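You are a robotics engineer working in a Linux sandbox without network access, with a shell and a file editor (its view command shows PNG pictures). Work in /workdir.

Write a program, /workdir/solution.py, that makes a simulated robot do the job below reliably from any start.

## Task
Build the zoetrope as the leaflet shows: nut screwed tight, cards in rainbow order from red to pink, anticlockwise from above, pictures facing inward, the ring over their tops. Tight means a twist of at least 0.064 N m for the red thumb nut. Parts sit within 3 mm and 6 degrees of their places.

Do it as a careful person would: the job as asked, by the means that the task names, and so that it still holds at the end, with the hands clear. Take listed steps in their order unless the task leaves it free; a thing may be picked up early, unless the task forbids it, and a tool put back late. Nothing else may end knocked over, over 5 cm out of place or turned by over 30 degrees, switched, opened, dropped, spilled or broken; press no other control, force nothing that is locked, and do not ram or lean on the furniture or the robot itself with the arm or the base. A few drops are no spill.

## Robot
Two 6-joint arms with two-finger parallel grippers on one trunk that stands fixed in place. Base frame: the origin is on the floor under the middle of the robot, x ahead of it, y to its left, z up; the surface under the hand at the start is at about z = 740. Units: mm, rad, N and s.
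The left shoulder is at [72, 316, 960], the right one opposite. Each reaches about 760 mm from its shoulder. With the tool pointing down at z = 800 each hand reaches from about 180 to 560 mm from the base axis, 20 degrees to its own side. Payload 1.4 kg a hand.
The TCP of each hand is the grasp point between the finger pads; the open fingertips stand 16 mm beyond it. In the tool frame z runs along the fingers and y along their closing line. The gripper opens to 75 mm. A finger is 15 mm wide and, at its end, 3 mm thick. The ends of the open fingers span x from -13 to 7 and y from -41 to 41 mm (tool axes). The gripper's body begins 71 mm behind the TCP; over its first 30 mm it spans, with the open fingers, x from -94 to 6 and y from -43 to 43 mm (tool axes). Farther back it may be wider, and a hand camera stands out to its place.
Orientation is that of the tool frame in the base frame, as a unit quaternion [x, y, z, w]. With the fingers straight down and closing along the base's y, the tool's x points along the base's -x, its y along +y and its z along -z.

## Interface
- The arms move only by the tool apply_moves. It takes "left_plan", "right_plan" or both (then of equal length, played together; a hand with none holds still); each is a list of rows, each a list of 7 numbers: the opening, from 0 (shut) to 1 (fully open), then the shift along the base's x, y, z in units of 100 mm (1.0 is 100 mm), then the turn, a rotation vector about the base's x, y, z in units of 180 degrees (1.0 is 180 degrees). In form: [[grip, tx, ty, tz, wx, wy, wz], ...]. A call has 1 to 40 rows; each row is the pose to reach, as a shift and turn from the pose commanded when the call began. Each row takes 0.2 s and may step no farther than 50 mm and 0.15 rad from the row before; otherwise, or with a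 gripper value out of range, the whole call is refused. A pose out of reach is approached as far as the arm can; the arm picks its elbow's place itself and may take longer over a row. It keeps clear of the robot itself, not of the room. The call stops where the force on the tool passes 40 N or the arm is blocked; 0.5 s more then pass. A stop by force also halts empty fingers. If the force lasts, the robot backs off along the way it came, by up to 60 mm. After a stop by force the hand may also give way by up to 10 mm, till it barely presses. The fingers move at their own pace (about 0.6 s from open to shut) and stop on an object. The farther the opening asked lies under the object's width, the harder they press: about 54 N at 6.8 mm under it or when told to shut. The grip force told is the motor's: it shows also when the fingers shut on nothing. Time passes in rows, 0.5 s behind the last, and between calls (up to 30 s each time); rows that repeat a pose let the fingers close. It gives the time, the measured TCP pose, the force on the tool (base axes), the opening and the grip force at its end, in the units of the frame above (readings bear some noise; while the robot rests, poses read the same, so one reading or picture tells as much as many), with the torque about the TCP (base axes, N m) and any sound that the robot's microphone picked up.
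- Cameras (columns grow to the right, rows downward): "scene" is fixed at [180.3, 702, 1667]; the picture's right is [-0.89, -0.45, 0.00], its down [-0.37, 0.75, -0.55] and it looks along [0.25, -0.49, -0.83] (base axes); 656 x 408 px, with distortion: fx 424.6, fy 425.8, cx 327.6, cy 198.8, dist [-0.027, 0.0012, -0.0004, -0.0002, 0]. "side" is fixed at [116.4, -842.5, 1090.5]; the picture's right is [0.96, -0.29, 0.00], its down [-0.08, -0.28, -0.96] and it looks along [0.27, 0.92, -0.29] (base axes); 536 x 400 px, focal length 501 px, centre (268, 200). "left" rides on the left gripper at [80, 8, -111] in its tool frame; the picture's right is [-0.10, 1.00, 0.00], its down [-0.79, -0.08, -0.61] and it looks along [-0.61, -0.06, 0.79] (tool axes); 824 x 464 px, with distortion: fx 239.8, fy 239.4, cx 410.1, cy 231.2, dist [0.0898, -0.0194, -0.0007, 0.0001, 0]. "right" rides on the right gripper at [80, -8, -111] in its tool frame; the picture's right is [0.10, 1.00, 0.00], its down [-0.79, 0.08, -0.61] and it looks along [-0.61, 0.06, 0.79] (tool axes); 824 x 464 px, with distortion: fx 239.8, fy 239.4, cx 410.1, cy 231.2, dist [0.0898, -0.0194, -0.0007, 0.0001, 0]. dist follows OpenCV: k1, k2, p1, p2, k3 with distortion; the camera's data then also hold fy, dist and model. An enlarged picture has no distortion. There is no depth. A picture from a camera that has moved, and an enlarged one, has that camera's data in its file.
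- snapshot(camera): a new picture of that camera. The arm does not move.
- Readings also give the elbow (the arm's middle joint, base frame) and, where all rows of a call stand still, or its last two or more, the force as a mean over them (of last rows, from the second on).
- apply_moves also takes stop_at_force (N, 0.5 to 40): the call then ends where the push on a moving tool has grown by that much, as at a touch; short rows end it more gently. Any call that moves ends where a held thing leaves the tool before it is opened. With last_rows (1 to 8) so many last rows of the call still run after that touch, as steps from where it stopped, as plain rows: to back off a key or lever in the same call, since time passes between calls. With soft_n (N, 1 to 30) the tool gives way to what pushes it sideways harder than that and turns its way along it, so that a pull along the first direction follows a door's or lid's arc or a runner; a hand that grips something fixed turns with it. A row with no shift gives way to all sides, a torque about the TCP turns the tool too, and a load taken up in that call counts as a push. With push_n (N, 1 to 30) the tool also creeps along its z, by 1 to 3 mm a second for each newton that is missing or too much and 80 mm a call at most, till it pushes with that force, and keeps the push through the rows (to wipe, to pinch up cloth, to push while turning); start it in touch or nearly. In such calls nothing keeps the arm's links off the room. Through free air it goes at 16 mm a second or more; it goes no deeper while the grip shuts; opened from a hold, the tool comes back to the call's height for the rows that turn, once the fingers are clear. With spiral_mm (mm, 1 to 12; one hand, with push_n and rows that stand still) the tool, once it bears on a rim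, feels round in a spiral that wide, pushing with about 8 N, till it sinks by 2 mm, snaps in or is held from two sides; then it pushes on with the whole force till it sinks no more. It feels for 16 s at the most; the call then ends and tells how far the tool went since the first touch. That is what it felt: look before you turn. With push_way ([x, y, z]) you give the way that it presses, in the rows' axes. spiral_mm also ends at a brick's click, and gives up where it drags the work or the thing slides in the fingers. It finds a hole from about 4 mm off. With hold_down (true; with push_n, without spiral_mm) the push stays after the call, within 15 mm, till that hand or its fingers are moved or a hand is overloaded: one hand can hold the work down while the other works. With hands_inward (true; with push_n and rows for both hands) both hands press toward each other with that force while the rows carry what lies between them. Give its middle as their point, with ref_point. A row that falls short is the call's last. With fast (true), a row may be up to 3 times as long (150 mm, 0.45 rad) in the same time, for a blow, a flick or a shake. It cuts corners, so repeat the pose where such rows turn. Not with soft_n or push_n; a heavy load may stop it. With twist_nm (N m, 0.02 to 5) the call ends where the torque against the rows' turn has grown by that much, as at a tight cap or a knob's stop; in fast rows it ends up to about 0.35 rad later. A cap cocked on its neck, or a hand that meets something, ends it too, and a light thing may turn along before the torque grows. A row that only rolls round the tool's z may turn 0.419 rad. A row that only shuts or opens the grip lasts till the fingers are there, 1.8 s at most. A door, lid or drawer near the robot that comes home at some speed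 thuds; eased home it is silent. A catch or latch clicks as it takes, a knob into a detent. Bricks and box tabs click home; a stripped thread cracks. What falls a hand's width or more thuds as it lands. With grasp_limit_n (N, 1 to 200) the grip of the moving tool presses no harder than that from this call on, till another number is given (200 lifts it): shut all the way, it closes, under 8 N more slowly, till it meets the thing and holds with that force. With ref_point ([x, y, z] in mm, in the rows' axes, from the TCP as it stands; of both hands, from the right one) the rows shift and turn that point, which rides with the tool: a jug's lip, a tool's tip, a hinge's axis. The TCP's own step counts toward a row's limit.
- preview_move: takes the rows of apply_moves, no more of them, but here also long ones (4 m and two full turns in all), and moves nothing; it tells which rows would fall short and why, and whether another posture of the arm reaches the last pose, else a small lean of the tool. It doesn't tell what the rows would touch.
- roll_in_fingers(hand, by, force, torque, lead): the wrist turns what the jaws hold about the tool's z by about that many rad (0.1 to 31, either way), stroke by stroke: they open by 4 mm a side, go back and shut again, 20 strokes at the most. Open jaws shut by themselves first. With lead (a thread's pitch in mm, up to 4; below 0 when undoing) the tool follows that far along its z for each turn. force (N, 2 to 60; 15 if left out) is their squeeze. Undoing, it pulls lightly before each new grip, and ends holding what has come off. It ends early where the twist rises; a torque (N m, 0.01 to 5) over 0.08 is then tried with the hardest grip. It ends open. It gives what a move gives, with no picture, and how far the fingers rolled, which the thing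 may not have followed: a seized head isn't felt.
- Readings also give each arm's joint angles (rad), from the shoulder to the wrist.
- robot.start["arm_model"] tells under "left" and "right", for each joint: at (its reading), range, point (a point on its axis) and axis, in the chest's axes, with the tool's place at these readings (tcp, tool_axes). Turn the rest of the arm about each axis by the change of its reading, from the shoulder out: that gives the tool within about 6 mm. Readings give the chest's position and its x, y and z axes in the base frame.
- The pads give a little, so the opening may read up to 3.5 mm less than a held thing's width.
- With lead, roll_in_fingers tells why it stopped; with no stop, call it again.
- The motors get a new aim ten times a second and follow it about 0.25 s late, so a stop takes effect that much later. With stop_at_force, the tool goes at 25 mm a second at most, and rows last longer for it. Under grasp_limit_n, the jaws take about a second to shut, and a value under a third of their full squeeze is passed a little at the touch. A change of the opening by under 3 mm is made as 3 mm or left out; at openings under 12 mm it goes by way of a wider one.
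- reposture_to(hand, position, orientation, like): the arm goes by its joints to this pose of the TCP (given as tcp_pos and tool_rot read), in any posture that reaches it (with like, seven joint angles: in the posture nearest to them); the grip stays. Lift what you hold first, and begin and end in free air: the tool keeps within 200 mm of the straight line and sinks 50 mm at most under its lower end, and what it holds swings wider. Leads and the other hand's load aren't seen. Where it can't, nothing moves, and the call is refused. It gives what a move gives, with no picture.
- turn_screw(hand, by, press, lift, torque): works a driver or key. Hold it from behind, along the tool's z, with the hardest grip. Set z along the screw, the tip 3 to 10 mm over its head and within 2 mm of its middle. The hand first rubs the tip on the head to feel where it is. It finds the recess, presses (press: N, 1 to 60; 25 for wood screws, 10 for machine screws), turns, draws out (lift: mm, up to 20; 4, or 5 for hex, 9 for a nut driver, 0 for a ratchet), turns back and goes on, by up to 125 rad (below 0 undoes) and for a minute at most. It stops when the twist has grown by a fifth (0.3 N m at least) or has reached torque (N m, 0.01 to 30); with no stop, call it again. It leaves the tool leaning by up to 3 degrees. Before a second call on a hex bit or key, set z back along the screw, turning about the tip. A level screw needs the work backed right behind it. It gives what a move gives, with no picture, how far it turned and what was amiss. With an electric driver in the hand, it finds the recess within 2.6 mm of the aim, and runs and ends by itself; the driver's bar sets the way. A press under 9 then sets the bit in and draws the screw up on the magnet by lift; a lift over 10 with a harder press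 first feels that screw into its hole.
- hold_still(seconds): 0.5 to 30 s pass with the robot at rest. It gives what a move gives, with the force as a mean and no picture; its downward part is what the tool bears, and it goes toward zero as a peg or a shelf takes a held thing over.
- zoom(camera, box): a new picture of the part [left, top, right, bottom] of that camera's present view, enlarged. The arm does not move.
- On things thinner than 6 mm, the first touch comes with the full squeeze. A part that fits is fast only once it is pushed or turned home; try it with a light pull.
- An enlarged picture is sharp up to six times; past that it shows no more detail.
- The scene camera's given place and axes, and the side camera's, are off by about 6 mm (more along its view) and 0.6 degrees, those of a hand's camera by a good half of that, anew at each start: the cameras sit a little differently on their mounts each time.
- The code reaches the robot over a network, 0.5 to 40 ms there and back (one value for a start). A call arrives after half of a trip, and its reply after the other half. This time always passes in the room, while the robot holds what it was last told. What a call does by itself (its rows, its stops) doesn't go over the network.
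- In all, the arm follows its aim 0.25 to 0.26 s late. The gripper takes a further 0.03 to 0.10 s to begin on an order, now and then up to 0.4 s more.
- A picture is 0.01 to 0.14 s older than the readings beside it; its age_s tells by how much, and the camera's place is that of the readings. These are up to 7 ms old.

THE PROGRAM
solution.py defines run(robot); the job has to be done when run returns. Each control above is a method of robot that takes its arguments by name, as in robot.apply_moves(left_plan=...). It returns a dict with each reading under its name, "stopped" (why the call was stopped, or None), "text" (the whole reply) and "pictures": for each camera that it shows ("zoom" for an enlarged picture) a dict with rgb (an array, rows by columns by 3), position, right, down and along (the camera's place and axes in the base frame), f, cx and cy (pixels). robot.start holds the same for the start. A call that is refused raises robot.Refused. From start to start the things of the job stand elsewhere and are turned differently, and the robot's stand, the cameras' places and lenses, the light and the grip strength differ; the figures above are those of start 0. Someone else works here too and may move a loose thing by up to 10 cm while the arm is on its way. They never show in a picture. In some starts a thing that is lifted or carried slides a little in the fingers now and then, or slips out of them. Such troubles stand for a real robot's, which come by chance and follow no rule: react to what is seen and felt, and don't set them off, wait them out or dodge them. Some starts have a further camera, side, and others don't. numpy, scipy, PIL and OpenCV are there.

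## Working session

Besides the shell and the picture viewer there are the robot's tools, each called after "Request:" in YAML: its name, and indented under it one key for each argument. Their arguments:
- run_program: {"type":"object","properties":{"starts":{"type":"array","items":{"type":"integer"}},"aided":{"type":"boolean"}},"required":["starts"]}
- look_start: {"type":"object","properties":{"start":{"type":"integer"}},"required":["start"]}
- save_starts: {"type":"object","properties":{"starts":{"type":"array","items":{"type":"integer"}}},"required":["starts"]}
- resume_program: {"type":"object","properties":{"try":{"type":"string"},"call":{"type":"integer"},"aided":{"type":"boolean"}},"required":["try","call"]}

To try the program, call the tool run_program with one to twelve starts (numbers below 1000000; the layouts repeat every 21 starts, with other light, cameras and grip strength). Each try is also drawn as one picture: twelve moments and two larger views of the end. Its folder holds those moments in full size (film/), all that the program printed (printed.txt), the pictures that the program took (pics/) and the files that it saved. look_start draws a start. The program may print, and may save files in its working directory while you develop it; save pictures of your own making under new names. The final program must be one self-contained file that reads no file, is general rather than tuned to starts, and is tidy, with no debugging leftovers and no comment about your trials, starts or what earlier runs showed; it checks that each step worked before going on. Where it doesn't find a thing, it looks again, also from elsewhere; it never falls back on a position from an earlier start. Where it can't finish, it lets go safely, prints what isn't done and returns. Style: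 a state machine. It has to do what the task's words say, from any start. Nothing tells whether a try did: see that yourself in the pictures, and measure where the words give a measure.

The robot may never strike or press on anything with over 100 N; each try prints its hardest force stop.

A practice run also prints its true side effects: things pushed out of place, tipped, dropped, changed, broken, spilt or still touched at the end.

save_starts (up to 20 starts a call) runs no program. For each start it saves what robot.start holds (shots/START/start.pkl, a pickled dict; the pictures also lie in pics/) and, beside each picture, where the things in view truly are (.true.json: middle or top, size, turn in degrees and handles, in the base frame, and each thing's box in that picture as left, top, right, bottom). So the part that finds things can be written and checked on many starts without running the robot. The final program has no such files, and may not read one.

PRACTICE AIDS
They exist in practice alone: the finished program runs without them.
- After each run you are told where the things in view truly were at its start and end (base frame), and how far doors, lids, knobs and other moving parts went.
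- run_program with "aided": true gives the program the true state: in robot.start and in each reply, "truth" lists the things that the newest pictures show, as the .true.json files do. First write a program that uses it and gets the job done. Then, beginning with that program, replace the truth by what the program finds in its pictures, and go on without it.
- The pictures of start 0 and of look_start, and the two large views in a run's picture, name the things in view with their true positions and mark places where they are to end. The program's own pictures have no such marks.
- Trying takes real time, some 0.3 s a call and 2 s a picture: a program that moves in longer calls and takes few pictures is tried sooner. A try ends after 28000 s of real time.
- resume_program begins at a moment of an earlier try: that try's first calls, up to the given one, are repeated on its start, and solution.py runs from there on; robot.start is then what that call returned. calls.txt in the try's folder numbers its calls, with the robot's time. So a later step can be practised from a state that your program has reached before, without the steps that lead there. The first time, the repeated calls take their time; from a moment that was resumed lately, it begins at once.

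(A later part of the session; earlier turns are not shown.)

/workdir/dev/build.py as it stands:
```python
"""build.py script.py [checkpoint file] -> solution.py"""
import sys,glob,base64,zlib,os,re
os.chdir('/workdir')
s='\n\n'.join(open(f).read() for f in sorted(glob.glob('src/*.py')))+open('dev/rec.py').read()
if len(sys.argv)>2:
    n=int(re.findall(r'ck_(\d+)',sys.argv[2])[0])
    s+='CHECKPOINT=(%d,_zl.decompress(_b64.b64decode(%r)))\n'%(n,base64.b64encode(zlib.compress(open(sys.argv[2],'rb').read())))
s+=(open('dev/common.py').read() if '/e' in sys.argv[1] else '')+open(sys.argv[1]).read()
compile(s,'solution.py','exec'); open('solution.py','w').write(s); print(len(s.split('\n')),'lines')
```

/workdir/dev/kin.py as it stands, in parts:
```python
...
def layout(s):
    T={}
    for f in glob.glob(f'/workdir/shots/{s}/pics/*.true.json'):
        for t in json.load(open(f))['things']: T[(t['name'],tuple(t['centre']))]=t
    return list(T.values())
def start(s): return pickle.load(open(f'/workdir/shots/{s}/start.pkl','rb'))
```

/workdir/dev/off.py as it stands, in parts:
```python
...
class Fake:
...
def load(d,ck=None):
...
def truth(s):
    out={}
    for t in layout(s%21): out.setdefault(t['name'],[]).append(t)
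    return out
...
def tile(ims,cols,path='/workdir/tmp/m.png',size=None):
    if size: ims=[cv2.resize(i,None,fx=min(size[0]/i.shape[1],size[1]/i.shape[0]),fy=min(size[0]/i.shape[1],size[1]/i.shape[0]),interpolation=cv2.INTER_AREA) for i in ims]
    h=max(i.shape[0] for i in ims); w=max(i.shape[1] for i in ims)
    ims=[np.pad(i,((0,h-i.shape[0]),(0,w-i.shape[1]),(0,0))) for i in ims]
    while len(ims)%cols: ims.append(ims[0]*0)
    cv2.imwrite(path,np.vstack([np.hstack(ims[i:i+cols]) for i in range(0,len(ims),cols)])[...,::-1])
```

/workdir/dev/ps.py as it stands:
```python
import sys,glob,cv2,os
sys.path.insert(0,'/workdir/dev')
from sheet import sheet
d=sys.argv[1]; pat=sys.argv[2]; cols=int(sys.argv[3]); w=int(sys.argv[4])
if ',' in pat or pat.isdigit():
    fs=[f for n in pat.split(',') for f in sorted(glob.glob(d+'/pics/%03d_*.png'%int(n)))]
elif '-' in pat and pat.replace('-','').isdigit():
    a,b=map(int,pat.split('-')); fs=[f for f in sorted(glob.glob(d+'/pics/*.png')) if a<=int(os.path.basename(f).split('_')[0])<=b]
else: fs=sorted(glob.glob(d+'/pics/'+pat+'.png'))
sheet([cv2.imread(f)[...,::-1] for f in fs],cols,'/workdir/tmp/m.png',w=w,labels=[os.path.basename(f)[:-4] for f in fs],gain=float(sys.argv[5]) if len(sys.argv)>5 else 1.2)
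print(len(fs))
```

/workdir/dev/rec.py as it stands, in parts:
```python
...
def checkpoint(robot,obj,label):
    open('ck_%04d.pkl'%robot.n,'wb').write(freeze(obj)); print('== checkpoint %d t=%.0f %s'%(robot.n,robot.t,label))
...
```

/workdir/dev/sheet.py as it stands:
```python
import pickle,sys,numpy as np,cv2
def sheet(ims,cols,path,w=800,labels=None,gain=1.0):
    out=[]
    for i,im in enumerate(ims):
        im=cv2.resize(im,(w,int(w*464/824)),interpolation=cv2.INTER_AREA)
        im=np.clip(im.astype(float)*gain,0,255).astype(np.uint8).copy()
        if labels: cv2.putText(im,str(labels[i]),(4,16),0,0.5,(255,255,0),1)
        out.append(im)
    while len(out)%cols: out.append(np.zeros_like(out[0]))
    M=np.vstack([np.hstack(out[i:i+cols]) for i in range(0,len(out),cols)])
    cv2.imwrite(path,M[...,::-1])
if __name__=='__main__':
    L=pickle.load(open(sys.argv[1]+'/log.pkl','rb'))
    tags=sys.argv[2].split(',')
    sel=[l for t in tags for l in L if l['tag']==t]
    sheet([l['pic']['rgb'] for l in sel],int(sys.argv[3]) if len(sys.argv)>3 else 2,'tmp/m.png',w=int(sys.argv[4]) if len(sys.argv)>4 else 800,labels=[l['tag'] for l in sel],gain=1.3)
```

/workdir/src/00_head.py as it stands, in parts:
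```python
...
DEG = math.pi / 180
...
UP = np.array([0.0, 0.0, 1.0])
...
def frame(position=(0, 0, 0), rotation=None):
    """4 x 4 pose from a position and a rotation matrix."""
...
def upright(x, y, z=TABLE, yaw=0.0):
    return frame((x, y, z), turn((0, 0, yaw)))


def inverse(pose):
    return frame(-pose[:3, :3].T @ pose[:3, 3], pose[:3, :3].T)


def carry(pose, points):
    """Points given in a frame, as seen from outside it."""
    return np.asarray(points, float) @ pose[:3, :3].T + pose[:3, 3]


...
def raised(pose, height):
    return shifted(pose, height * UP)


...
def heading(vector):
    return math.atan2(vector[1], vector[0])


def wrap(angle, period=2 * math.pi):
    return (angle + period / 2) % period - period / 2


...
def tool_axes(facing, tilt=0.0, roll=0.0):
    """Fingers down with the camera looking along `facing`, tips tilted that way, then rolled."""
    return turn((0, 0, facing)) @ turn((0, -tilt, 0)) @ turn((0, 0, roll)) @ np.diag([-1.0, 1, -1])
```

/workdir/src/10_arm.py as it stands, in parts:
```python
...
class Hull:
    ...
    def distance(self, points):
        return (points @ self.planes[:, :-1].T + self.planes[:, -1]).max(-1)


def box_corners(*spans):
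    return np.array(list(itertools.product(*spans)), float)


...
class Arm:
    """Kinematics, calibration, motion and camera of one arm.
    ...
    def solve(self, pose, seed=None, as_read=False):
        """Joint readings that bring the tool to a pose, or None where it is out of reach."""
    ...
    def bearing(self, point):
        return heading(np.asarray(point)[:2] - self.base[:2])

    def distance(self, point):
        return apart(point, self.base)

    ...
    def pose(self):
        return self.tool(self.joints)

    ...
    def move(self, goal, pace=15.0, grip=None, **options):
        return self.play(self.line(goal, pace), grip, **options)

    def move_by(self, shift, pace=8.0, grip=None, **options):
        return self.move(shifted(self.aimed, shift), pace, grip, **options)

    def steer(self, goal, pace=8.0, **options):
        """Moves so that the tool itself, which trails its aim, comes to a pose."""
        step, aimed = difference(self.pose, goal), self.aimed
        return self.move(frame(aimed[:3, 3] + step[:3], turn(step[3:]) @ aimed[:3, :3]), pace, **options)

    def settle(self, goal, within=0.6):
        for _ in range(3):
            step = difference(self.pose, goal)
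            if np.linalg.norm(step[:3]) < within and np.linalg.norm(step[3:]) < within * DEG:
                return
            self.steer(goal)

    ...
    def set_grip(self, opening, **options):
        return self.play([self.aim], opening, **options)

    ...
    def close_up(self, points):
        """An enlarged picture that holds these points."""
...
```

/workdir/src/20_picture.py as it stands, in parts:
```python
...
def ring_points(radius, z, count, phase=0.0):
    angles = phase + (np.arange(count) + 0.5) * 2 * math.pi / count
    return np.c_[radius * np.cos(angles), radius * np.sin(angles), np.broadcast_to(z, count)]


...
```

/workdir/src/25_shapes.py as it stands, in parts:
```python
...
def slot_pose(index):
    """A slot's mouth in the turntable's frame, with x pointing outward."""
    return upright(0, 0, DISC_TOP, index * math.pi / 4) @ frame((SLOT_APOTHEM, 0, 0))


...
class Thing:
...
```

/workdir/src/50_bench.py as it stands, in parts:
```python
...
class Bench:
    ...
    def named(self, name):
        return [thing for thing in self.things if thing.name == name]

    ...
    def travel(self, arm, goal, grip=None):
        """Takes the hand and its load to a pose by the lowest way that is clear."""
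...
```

Request:
resume_program:
  try: "runs/020_start0"
  call: 278

```text
start 0: the program ran to its end; ended at 386 s after 26 calls; force stops 0; side effects: none; picture: runs/021_start0/film.png
truly, at the start (base frame, mm): spindle stand middle [438.0, 203.0, 797.0], turned 95.0 degrees; brass collar middle [349.0, 91.0, 746.0], turned 175.0 degrees; brass collar middle [573.0, 270.0, 746.0], turned 45.0 degrees; slotted turntable middle [531.0, -40.0, 760.0], turned -79.0 degrees; red picture card middle [380.0, 351.0, 788.0], turned 106.0 degrees; orange picture card middle [533.0, 417.0, 788.0], turned 98.0 degrees; yellow picture card middle [344.0, 478.0, 788.0], turned 106.0 degrees; green picture card middle [516.0, 547.0, 788.0], turned 98.0 degrees; teal picture card middle [542.0, 351.0, 788.0], turned 98.0 degrees; blue picture card middle [326.0, 541.0, 788.0], turned 106.0 degrees; purple picture card middle [524.0, 482.0, 788.0], turned 98.0 degrees; pink picture card middle [362.0, 414.0, 788.0], turned 106.0 degrees; black rim ring middle [381.0, -277.0, 748.0], turned 42.0 degrees; red thumb nut middle [542.0, 161.0, 747.0], turned 49.0 degrees; card rack middle [355.0, 446.0, 749.0], turned -74.0 degrees; card rack middle [530.0, 450.0, 749.0], turned -82.0 degrees
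truly, at the end (base frame, mm): spindle stand middle [374.0, 112.0, 797.0], turned -109.0 degrees; brass collar middle [374.0, 112.0, 838.0], turned -149.0 degrees; slotted turntable middle [374.0, 112.0, 812.0], turned 120.0 degrees; red picture card middle [380.0, 351.0, 788.0], turned 106.0 degrees; orange picture card middle [533.0, 417.0, 788.0], turned 98.0 degrees; yellow picture card middle [344.0, 478.0, 788.0], turned 106.0 degrees; green picture card middle [516.0, 547.0, 788.0], turned 98.0 degrees; teal picture card middle [542.0, 351.0, 788.0], turned 98.0 degrees; blue picture card middle [326.0, 541.0, 788.0], turned 106.0 degrees; purple picture card middle [524.0, 482.0, 788.0], turned 98.0 degrees; pink picture card middle [362.0, 414.0, 788.0], turned 106.0 degrees; black rim ring middle [381.0, -277.0, 748.0], turned 42.0 degrees; red thumb nut middle [374.0, 112.0, 852.0], turned -135.0 degrees; leaflet middle [742.0, 237.0, 873.0], turned -88.0 degrees; rinsing cup middle [525.0, -660.0, 765.0], turned -90.0 degrees; card rack middle [355.0, 446.0, 749.0], turned -74.0 degrees
   [call 280] STOPPED stopped in row 16 (left hand): the torque grew by the amount asked; the commanded pose is now the measured one
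0 turned 66 F [0.4 0.1 1.8] [-0.02, 0.04, 0.0] lag [0. 0. 0.] 0.0 open 26.9 15.7 dt 5.699999999999989
  rel 284 [  0.44   0.23 103.46] shares 0.95 0.84 turntable [399.03 117.71 792.35] yaw -22.9 hold [ 0.39 -0.03 19.6 ] lag [-0.59 -0.65 -0.57] F [ 4.7 -2.2 -1.1] [0.02, 0.0, -0.05]
   [call 286] STOPPED stopped in row 3 (left hand): the torque grew by the amount asked; the commanded pose is now the measured one
1 turned 5 F [ 2.5 -1.   2.1] [0.06, 0.0, -0.07] lag [0. 0. 0.] 0.0 open 26.9 15.2 dt 1.1999999999999886
  rel 290 [  0.42   0.11 103.53] shares 0.95 0.89 turntable [398.65 117.03 791.94] yaw -23.0 hold [ 0.39 -0.03 19.6 ] lag [ 0.6   0.64 -0.78] F [ 3.3 -0.2 -0.2] [-0.01, 0.05, -0.08]
== checkpoint 290 t=356 tight
   [call 292] STOPPED stopped in row 10 (left hand): the torque grew by the amount asked; the commanded pose is now the measured one
2 turned 41 F [ 4.2 -1.3  0.5] [0.0, -0.01, -0.08] lag [0. 0. 0.] 0.0 open 26.5 16.1 dt 3.6000000000000227
  rel 296 [  0.38   0.23 103.95] shares 0.98 0.86 turntable [398.5  115.46 792.18] yaw -29.8 hold [ 0.39 -0.03 19.6 ] lag [-0.43  0.04 -1.58] F [ 4.6 -2.2 -0.2] [-0.06, 0.03, -0.02]
3 turned 207 F [ 0.3 -1.  12.3] [-0.03, 0.13, 0.44] lag [3.29 6.84 7.05] 2.69476895969293 open 26.2 53.8 dt 15.399999999999977
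  rel 303 [  0.8   -0.24 104.29] shares 0.06 0.00 turntable [392.34 116.61 793.29] yaw -25.3 hold [ 0.39 -0.03 19.6 ] lag [ 2.46  5.09 -3.32] F [2.4 1.5 0.9] [0.05, -0.1, -0.09]
```

```bash
cd /workdir && cut -c1-220 runs/021_start0/printed.txt
```

```text
   [call 280] STOPPED stopped in row 16 (left hand): the torque grew by the amount asked; the commanded pose is now the measured one
0 turned 66 F [0.4 0.1 1.8] [-0.02, 0.04, 0.0] lag [0. 0. 0.] 0.0 open 26.9 15.7 dt 5.699999999999989
  rel 284 [  0.44   0.23 103.46] shares 0.95 0.84 turntable [399.03 117.71 792.35] yaw -22.9 hold [ 0.39 -0.03 19.6 ] lag [-0.59 -0.65 -0.57] F [ 4.7 -2.2 -1.1] [0.02, 0.0, -0.05]
   [call 286] STOPPED stopped in row 3 (left hand): the torque grew by the amount asked; the commanded pose is now the measured one
1 turned 5 F [ 2.5 -1.   2.1] [0.06, 0.0, -0.07] lag [0. 0. 0.] 0.0 open 26.9 15.2 dt 1.1999999999999886
  rel 290 [  0.42   0.11 103.53] shares 0.95 0.89 turntable [398.65 117.03 791.94] yaw -23.0 hold [ 0.39 -0.03 19.6 ] lag [ 0.6   0.64 -0.78] F [ 3.3 -0.2 -0.2] [-0.01, 0.05, -0.08]
== checkpoint 290 t=356 tight
   [call 292] STOPPED stopped in row 10 (left hand): the torque grew by the amount asked; the commanded pose is now the measured one
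2 turned 41 F [ 4.2 -1.3  0.5] [0.0, -0.01, -0.08] lag [0. 0. 0.] 0.0 open 26.5 16.1 dt 3.6000000000000227
  rel 296 [  0.38   0.23 103.95] shares 0.98 0.86 turntable [398.5  115.46 792.18] yaw -29.8 hold [ 0.39 -0.03 19.6 ] lag [-0.43  0.04 -1.58] F [ 4.6 -2.2 -0.2] [-0.06, 0.03, -0.02]
3 turned 207 F [ 0.3 -1.  12.3] [-0.03, 0.13, 0.44] lag [3.29 6.84 7.05] 2.69476895969293 open 26.2 53.8 dt 15.399999999999977
  rel 303 [  0.8   -0.24 104.29] shares 0.06 0.00 turntable [392.34 116.61 793.29] yaw -25.3 hold [ 0.39 -0.03 19.6 ] lag [ 2.46  5.09 -3.32] F [2.4 1.5 0.9] [0.05, -0.1, -0.09]
```

```bash
cd /workdir
cat > tmp/c1.py <<'E'
import sys; sys.path.insert(0,'/workdir/dev')
from off import *
ims=[]
for s in (0,11,13):
    arms,pics,log=load('runs/009_start%d'%s)
    ps=[p for p in pics.values() if p.arm.name=='left' and not p.zoom]
    ims+=[np.clip(p.image*1.3,0,255).astype(np.uint8) for p in (ps[0],ps[1])]
tile(ims,2)
E
python3 tmp/c1.py
```

```text
(no output)
```

View /workdir/tmp/m.png

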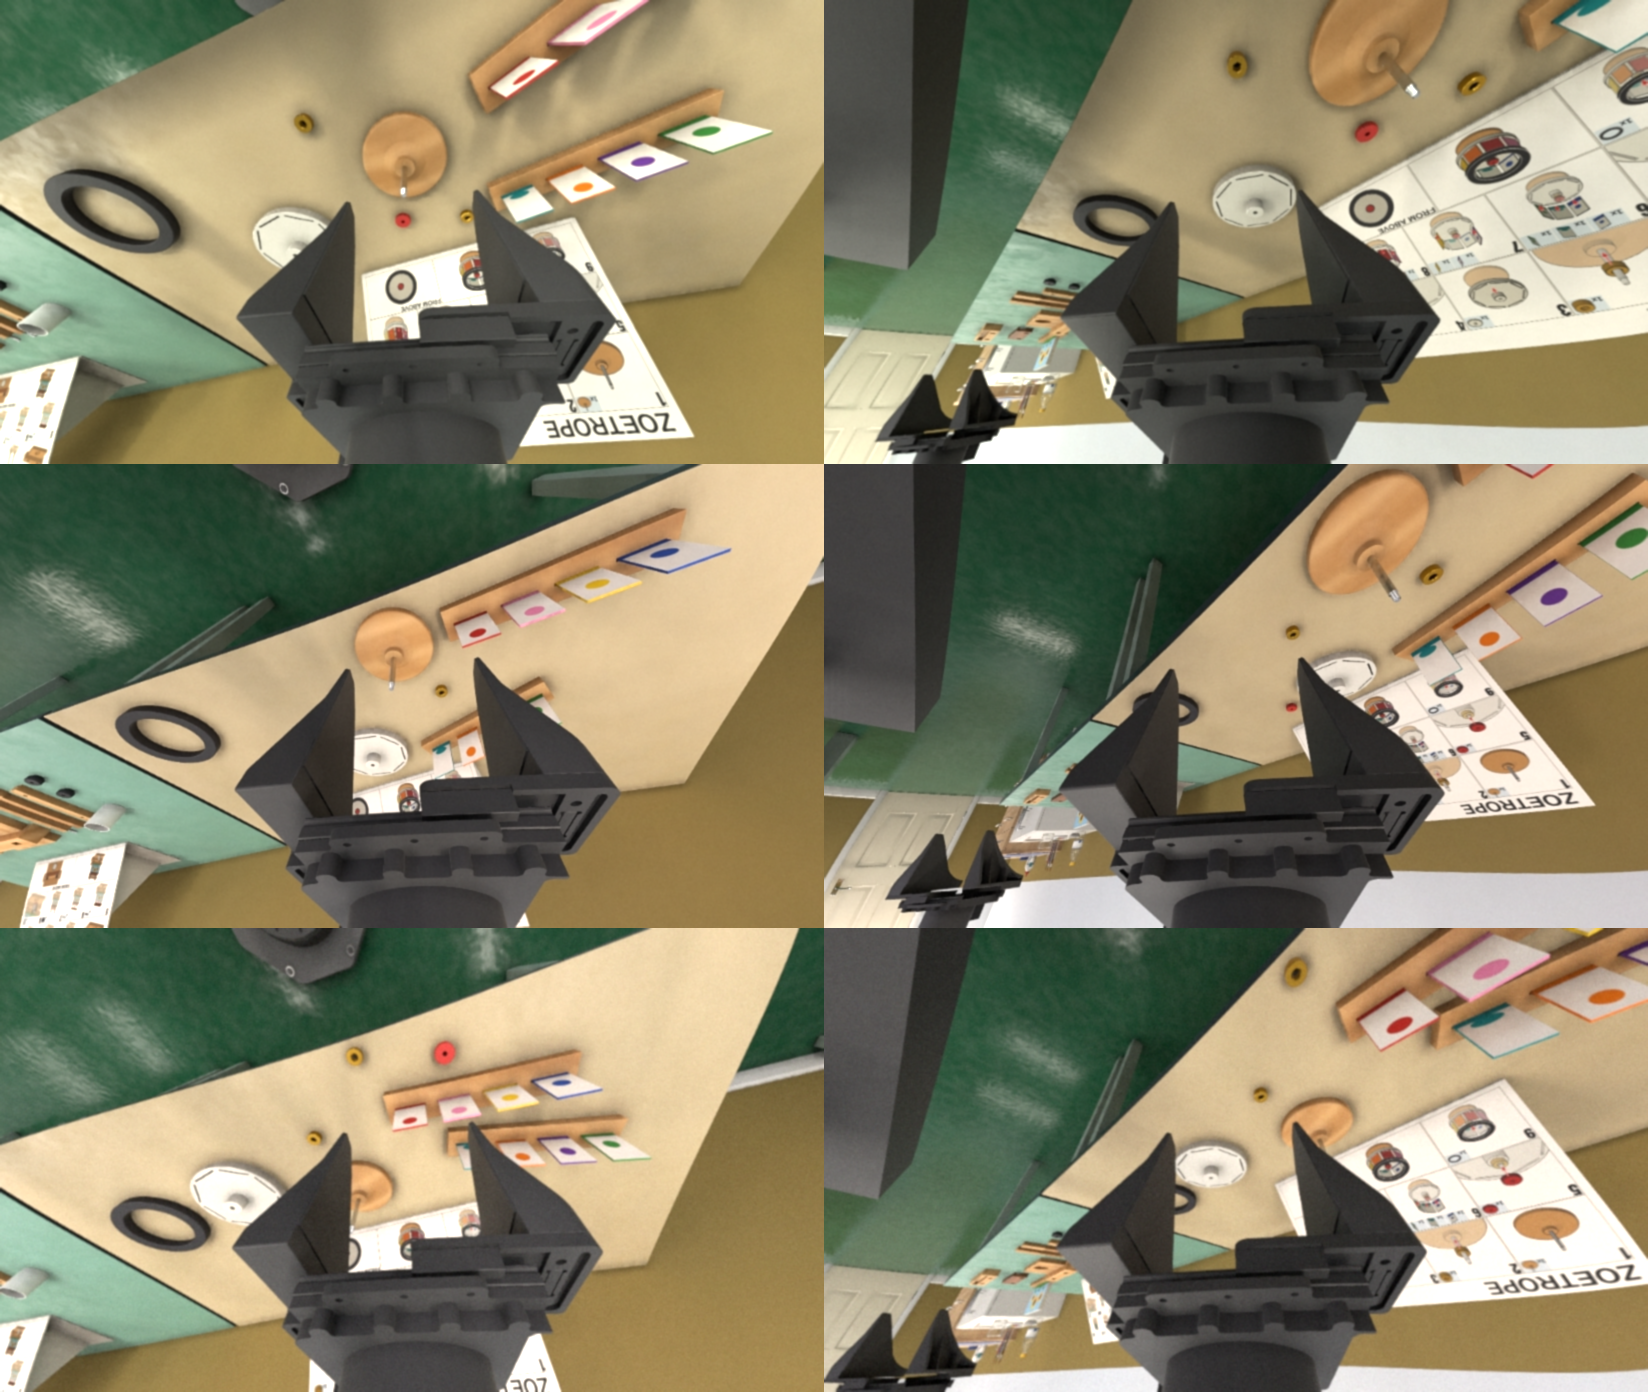

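```bash
cd /workdir && cat dev/kin.py | head -40; cat > tmp/r1.py <<'E'
import sys; sys.path.insert(0,'/workdir/dev')
from off import *
st=pickle.load(open('shots/0/start.pkl','rb')); L=Arm(Fake(st),'left')
for s in range(20):
    T=truth(s); row=[]
    for c in 'red pink yellow blue teal orange purple green'.split():
        k=T.get(c+' picture card')
        if not k: row.append('%-15s'%'   ?'); continue
        k=k[0]; m=k['middle']; yaw=k['turn']*DEG if 'turn' in k else None
        if yaw is None: print(k); break
        ok=''
        for sgn,f in(('+',yaw),('-',yaw-math.pi)):
            best='.'
            for tilt in (0,15,-15,30,-30):
                if all(L.solve(frame((m[0],m[1],z),tool_axes(f,tilt*DEG))) is not None for z in(826,850)): best=sgn if tilt==0 else 't'; break
            ok+=best
        row.append('%3d %4d %s    '%(L.distance(m),(yaw-L.bearing(m))/DEG,ok))
    print('%2d'%s,''.join(row))
E
python3 tmp/r1.py
```

```text
import pickle,json,glob,numpy as np,math
from scipy.spatial.transform import Rotation as Rot
def rodr(a,t):
    K=np.array([[0,-a[2],a[1]],[a[2],0,-a[0]],[-a[1],a[0],0]])
    return np.eye(3)+math.sin(t)*K+(1-math.cos(t))*K@K
class Kin:
    def __init__(s,start,hand):
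        m=start['arm_model'][hand]; idx=[0,1,3,4,5,6]
        c=np.array(start['chest position'])
        s.q0=np.array(m['at'])[idx]; s.lim=np.array(m['range'])[idx]
        s.P=np.array(m['point'])[idx]+c; s.A=np.array(m['axis'])[idx]; s.A/=np.linalg.norm(s.A,axis=1)[:,None]
        s.tcp=np.array(m['tcp'])+c; s.R0=Rot.from_matrix(np.array(m['tool_axes']).T).as_matrix()
    def fk(s,q,jac=False):
        R=np.eye(3); t=np.zeros(3); ax=[];pt=[]
        for i in range(6):
            ax.append(R@s.A[i]); pt.append(R@s.P[i]+t)
            Ri=rodr(s.A[i],q[i]-s.q0[i]); t=t+R@(s.P[i]-Ri@s.P[i]); R=R@Ri
        p=R@s.tcp+t; Rt=R@s.R0
        if not jac: return p,Rt
        ax=np.array(ax);pt=np.array(pt)
        return p,Rt,np.vstack([np.cross(ax,p-pt).T,ax.T]),pt
    def ik(s,p,R,q=None,margin=0.03,it=40):
        if q is None:
            az=math.atan2(p[1]-s.P[0][1],p[0]-s.P[0][0])*s.A[0][2]
            q=np.array([az,0.8,1.2,1.1,1.57,0.])
            x=s.fk(q)[1].T@R
            q[5]=np.clip(math.atan2(x[1,0]-x[0,1],x[0,0]+x[1,1])*np.sign(s.A[5]@s.R0[:,2]),-2,2)
        W=np.array([1,1,1,200,200,200.])
        for _ in range(it):
            p1,R1,J,_=s.fk(q,True)
            e=np.r_[p-p1,Rot.from_matrix(R@R1.T).as_rotvec()]*W
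            if np.linalg.norm(e)<0.05: return q,0
            J=J*W[:,None]
            dq=np.linalg.solve(J.T@J+25*np.eye(6),J.T@e)
            dq*=min(1,0.4/np.abs(dq).max())
            q=np.clip(q+dq,s.lim[:,0]+margin,s.lim[:,1]-margin)
        return q,np.linalg.norm(e)
def layout(s):
    T={}
    for f in glob.glob(f'/workdir/shots/{s}/pics/*.true.json'):Traceback (most recent call last):
  File "/workdir/tmp/r1.py", line 9, in <module>
    k=k[0]; m=k['middle']; yaw=k['turn']*DEG if 'turn' in k else None
              ~^^^^^^^^^^
KeyError: 'middle'
```

```bash
cd /workdir && python3 -c "
import sys; sys.path.insert(0,'dev')
from kin import *
print(layout(0)[5])"; python3 - <<'E'
import pickle,numpy as np
st=pickle.load(open('/workdir/shots/0/start.pkl','rb'))
m=st['arm_model']['left']
for k in m: print(k,np.array(m[k]).round(2).tolist())
E
```

```text
{'name': 'orange picture card', 'centre': [533.0, 417.0, 788.0], 'size': [46.0, 3.0, 85.0], 'yaw': 98.0, 'tilt': 2, 'foot_top_z': [745.0, 830.0], 'box': [362, 300, 388, 336]}
at [-0.96, 0.03, 0.0, 1.86, 1.24, 1.58, -0.96]
range [[-2.58, 3.02], [-1.54, 2.06], [0.0, 0.0], [0.03, 3.05], [-1.54, 1.54], [0.03, 3.11], [-2.06, 2.06]]
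point [[60.0, 300.0, -40.9], [71.5, 316.4, 0.0], [71.5, 316.4, 0.0], [76.3, 323.1, 263.9], [220.8, 528.8, 243.1], [243.8, 561.7, 169.4], [221.0, 529.7, 133.8]]
axis [[0.0, 0.0, -1.0], [-0.82, 0.57, 0.0], [0.0, 0.0, 0.0], [-0.82, 0.57, 0.0], [-0.82, 0.57, 0.0], [0.57, 0.82, 0.01], [0.0, -0.01, 1.0]]Traceback (most recent call last):
  File "<stdin>", line 4, in <module>
numpy._core._exceptions._UFuncOutputCastingError: Cannot cast ufunc 'multiply' output from dtype('float64') to dtype('bool') with casting rule 'same_kind'
```

```bash
cd /workdir && sed -i "s/m=k\['middle'\]; yaw=k\['turn'\]\*DEG if 'turn' in k else None/m=k['centre']; yaw=k['yaw']*DEG/" tmp/r1.py && python3 tmp/r1.py; python3 - <<'E'
import sys; sys.path.insert(0,'/workdir/dev')
from off import *
import matplotlib
E
```

```text
 0 324   96 +-    322   85 +-    335   73 +-    359   63 +-    484   91 +-    487   84 +-    498   76 +-    518   69 t-    
 1 295   89 +-    304   76 +-    324   65 +-    357   55 +t    540  124 tt    506  117 +t    479  110 +-    460  103 +-    
 2 257  103 +-    251   88 +-    261   73 +-    286   60 +-    530   94 ..    528   87 ..    536   80 ..    550   73 ..    
 3 284  104 +-    276   90 +-    284   77 +-    305   65 +-    408  103 +-    399   93 +-    400   84 +-    413   75 +-    
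 4 349   93 +-    351   82 +-    366   72 +-    390   63 +-    538   96 ..    535   89 ..    540   82 ..    553   75 ..    
 5 337   87 +-    346   76 +-    368   66 +-    398   57 +t    452   79 +-    469   71 +-    494   64 t-    526   58 tt    
 6 404  106 +-    391   96 +-    390   86 +-    399   77 +-    507   98 +t    501   91 +-    503   83 +-    514   76 t-    
 7 355   71 +-    382   61 +-    418   53 +t    460   47 +.    559  107 ..    545  100 ..    537   93 ..    538   86 ..    
 8 330  104 +-    321   92 +-    325   80 +-    342   69 +-    553  117 t.    526  111 +t    506  104 +t    494   96 +-    
 9 350  100 +-    344   89 +-    351   79 +-    369   69 +-    547  119 tt    518  113 +t    496  106 +-    481   99 +-    
10 315   96 +-    317   83 +-    330   72 +-    356   62 +-    505   90 +-    508   82 t-    520   75 t-    540   68 tt    
11 400   92 +-    401   83 +-    413   74 +-    436   65 +-    672  121 ..    641  116 ..    615  110 ..    594  104 ..    
12 367  110 +-    349  100 +-    342   89 +-    348   78 +-    494   85 +-    503   77 t-    520   70 t-    546   63 tt    
13 399   97 +-    396   88 +-    404   78 +-    423   70 +-    483   78 +-    500   70 t-    526   64 t-    558   58 .t    
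14 339   89 +-    346   78 +-    365   68 +-    395   59 +-    529  119 +t    500  112 +t    479  105 +-    466   97 +-    
15 389   72 +-    414   63 +-    448   55 +t    488   49 t.    458   72 +-    482   64 +-    514   58 tt    552   52 t.    
16 333  108 +-    319   96 +-    317   85 +-    329   73 +-    471   85 +-    480   77 +-    497   70 +-    522   63 t-    
17 399   85 +-    410   75 +-    432   67 +-    462   59 +-    637  109 ..    619  103 ..    607   97 ..    603   91 ..    
18 358   67 +-    387   58 +-    425   50 +.    470   44 +.    497   83 +-    508   76 t-    527   69 t-    554   62 .t    
19 267  103 +-    259   89 +-    268   75 +-    291   62 +-    459  120 +-    430  112 +-    408  104 +-    398   95 +-    Traceback (most recent call last):
  File "<stdin>", line 3, in <module>
ModuleNotFoundError: No module named 'matplotlib'
```

```bash
cd /workdir && cat > dev/e17.py <<'E'
def main(robot,B):
    L,R=B.arms
    t=B.named('turntable')[0]; n=B.named('nut')[0]; n.pose=t.pose@frame(53*UP)
    L.move_by(40*UP)
    for r in B.named('rack'):
        if r.pose[1,0]<0: r.pose=r.pose@upright(0,0,0,math.pi)
        for x in(-99,-33,33,99): B.things.append(Thing('card',r.pose@frame((x,0,5))))
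    c=B.named('card')[3]; f=heading(c.pose[:3,0])
    G=frame(carry(c.pose,(0,0,65+16)),tool_axes(f))
    B.travel(L,raised(G,50)@frame((0,25,0)),30); L.close_up(np.vstack([c.surface,carry(c.pose,box_corners((-40,40),(-30,30),(0,90)))]))
    L.move(raised(G,40)); L.close_up(np.vstack([c.surface,carry(c.pose,box_corners((-40,40),(-30,30),(0,90)))]))
    L.steer(G); L.settle(G); L.close_up(c.surface)
    L.set_grip(0,grasp_limit_n=25); print('closed',L.opening,L.reply['left_grasp_force']); L.close_up(c.surface)
    L.load=c; L.hold=inverse(L.pose)@c.pose; L.hold[1,3]=0
    L.move_by(25*UP); c.pose=L.pose@L.hold; L.close_up(c.surface)
    b=L.bearing(t.place)
    k=min(range(8),key=lambda k:abs(wrap(heading((t.pose@slot_pose(k))[:3,0])-(b-20*DEG))))
    Sl=t.pose@slot_pose(k); print('slot',k,Sl[:3,3],(heading(Sl[:3,0])-b)/DEG)
    goal=Sl@upright(0,0,10,math.pi/2)@inverse(L.hold)
    B.travel(L,goal); c.pose=L.pose@L.hold; L.close_up(carry(t.pose,ring_points(80,18,12))); L.close_up(c.surface)
    L.close_up(carry(c.pose,box_corners((-25,25),(-5,5),(-10,5))))
    checkpoint(robot,B,'card over slot')
E
python3 dev/build.py dev/e17.py runs/021_start0/ck_0290.pkl
```

```text
1211 lines
```

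Request:
resume_program:
  try: "runs/021_start0"
  call: 290

```text
start 0: the program ran to its end; ended at 377 s after 18 calls; force stops 0; side effects: zo blue is still touched; picture: runs/022_start0/film.png
truly, at the start (base frame, mm): spindle stand middle [438.0, 203.0, 797.0], turned 95.0 degrees; brass collar middle [349.0, 91.0, 746.0], turned 175.0 degrees; brass collar middle [573.0, 270.0, 746.0], turned 45.0 degrees; slotted turntable middle [531.0, -40.0, 760.0], turned -79.0 degrees; red picture card middle [380.0, 351.0, 788.0], turned 106.0 degrees; orange picture card middle [533.0, 417.0, 788.0], turned 98.0 degrees; yellow picture card middle [344.0, 478.0, 788.0], turned 106.0 degrees; green picture card middle [516.0, 547.0, 788.0], turned 98.0 degrees; teal picture card middle [542.0, 351.0, 788.0], turned 98.0 degrees; blue picture card middle [326.0, 541.0, 788.0], turned 106.0 degrees; purple picture card middle [524.0, 482.0, 788.0], turned 98.0 degrees; pink picture card middle [362.0, 414.0, 788.0], turned 106.0 degrees; black rim ring middle [381.0, -277.0, 748.0], turned 42.0 degrees; red thumb nut middle [542.0, 161.0, 747.0], turned 49.0 degrees; card rack middle [355.0, 446.0, 749.0], turned -74.0 degrees; card rack middle [530.0, 450.0, 749.0], turned -82.0 degrees
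truly, at the end (base frame, mm): spindle stand middle [403.0, 121.0, 797.0], turned 86.0 degrees; brass collar middle [403.0, 121.0, 838.0], turned 23.0 degrees; slotted turntable middle [404.0, 121.0, 812.0], turned -67.0 degrees; red picture card middle [380.0, 351.0, 788.0], turned 106.0 degrees; orange picture card middle [533.0, 417.0, 788.0], turned 98.0 degrees; yellow picture card middle [344.0, 478.0, 788.0], turned 106.0 degrees; green picture card middle [516.0, 547.0, 788.0], turned 98.0 degrees; teal picture card middle [542.0, 351.0, 788.0], turned 98.0 degrees; blue picture card middle [430.0, 61.0, 863.0], turned 23.0 degrees; purple picture card middle [524.0, 482.0, 788.0], turned 98.0 degrees; pink picture card middle [362.0, 414.0, 788.0], turned 106.0 degrees; black rim ring middle [381.0, -277.0, 748.0], turned 42.0 degrees; red thumb nut middle [403.0, 121.0, 852.0], turned 59.0 degrees; rinsing cup middle [525.0, -660.0, 765.0], turned -90.0 degrees; leaflet middle [742.0, 237.0, 873.0], turned -88.0 degrees; easel head bar middle [455.0, -745.0, 747.0], turned 0.0 degrees
closed 2.4 28.3
slot 7 [423.97  54.84 809.66] -39.63442129200551
== checkpoint 308 t=377 card over slot
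```

```bash
cd /workdir && python3 dev/ps.py runs/022_start0 '*zoom*' 2 800 1.3; ls runs/022_start0/pics | tail -12
```

```text
9
349_zoom.json
349_zoom.png
351_zoom.json
351_zoom.png
353_zoom.json
353_zoom.png
355_zoom.json
355_zoom.png
356_zoom.json
356_zoom.png
357_zoom.json
357_zoom.png
```

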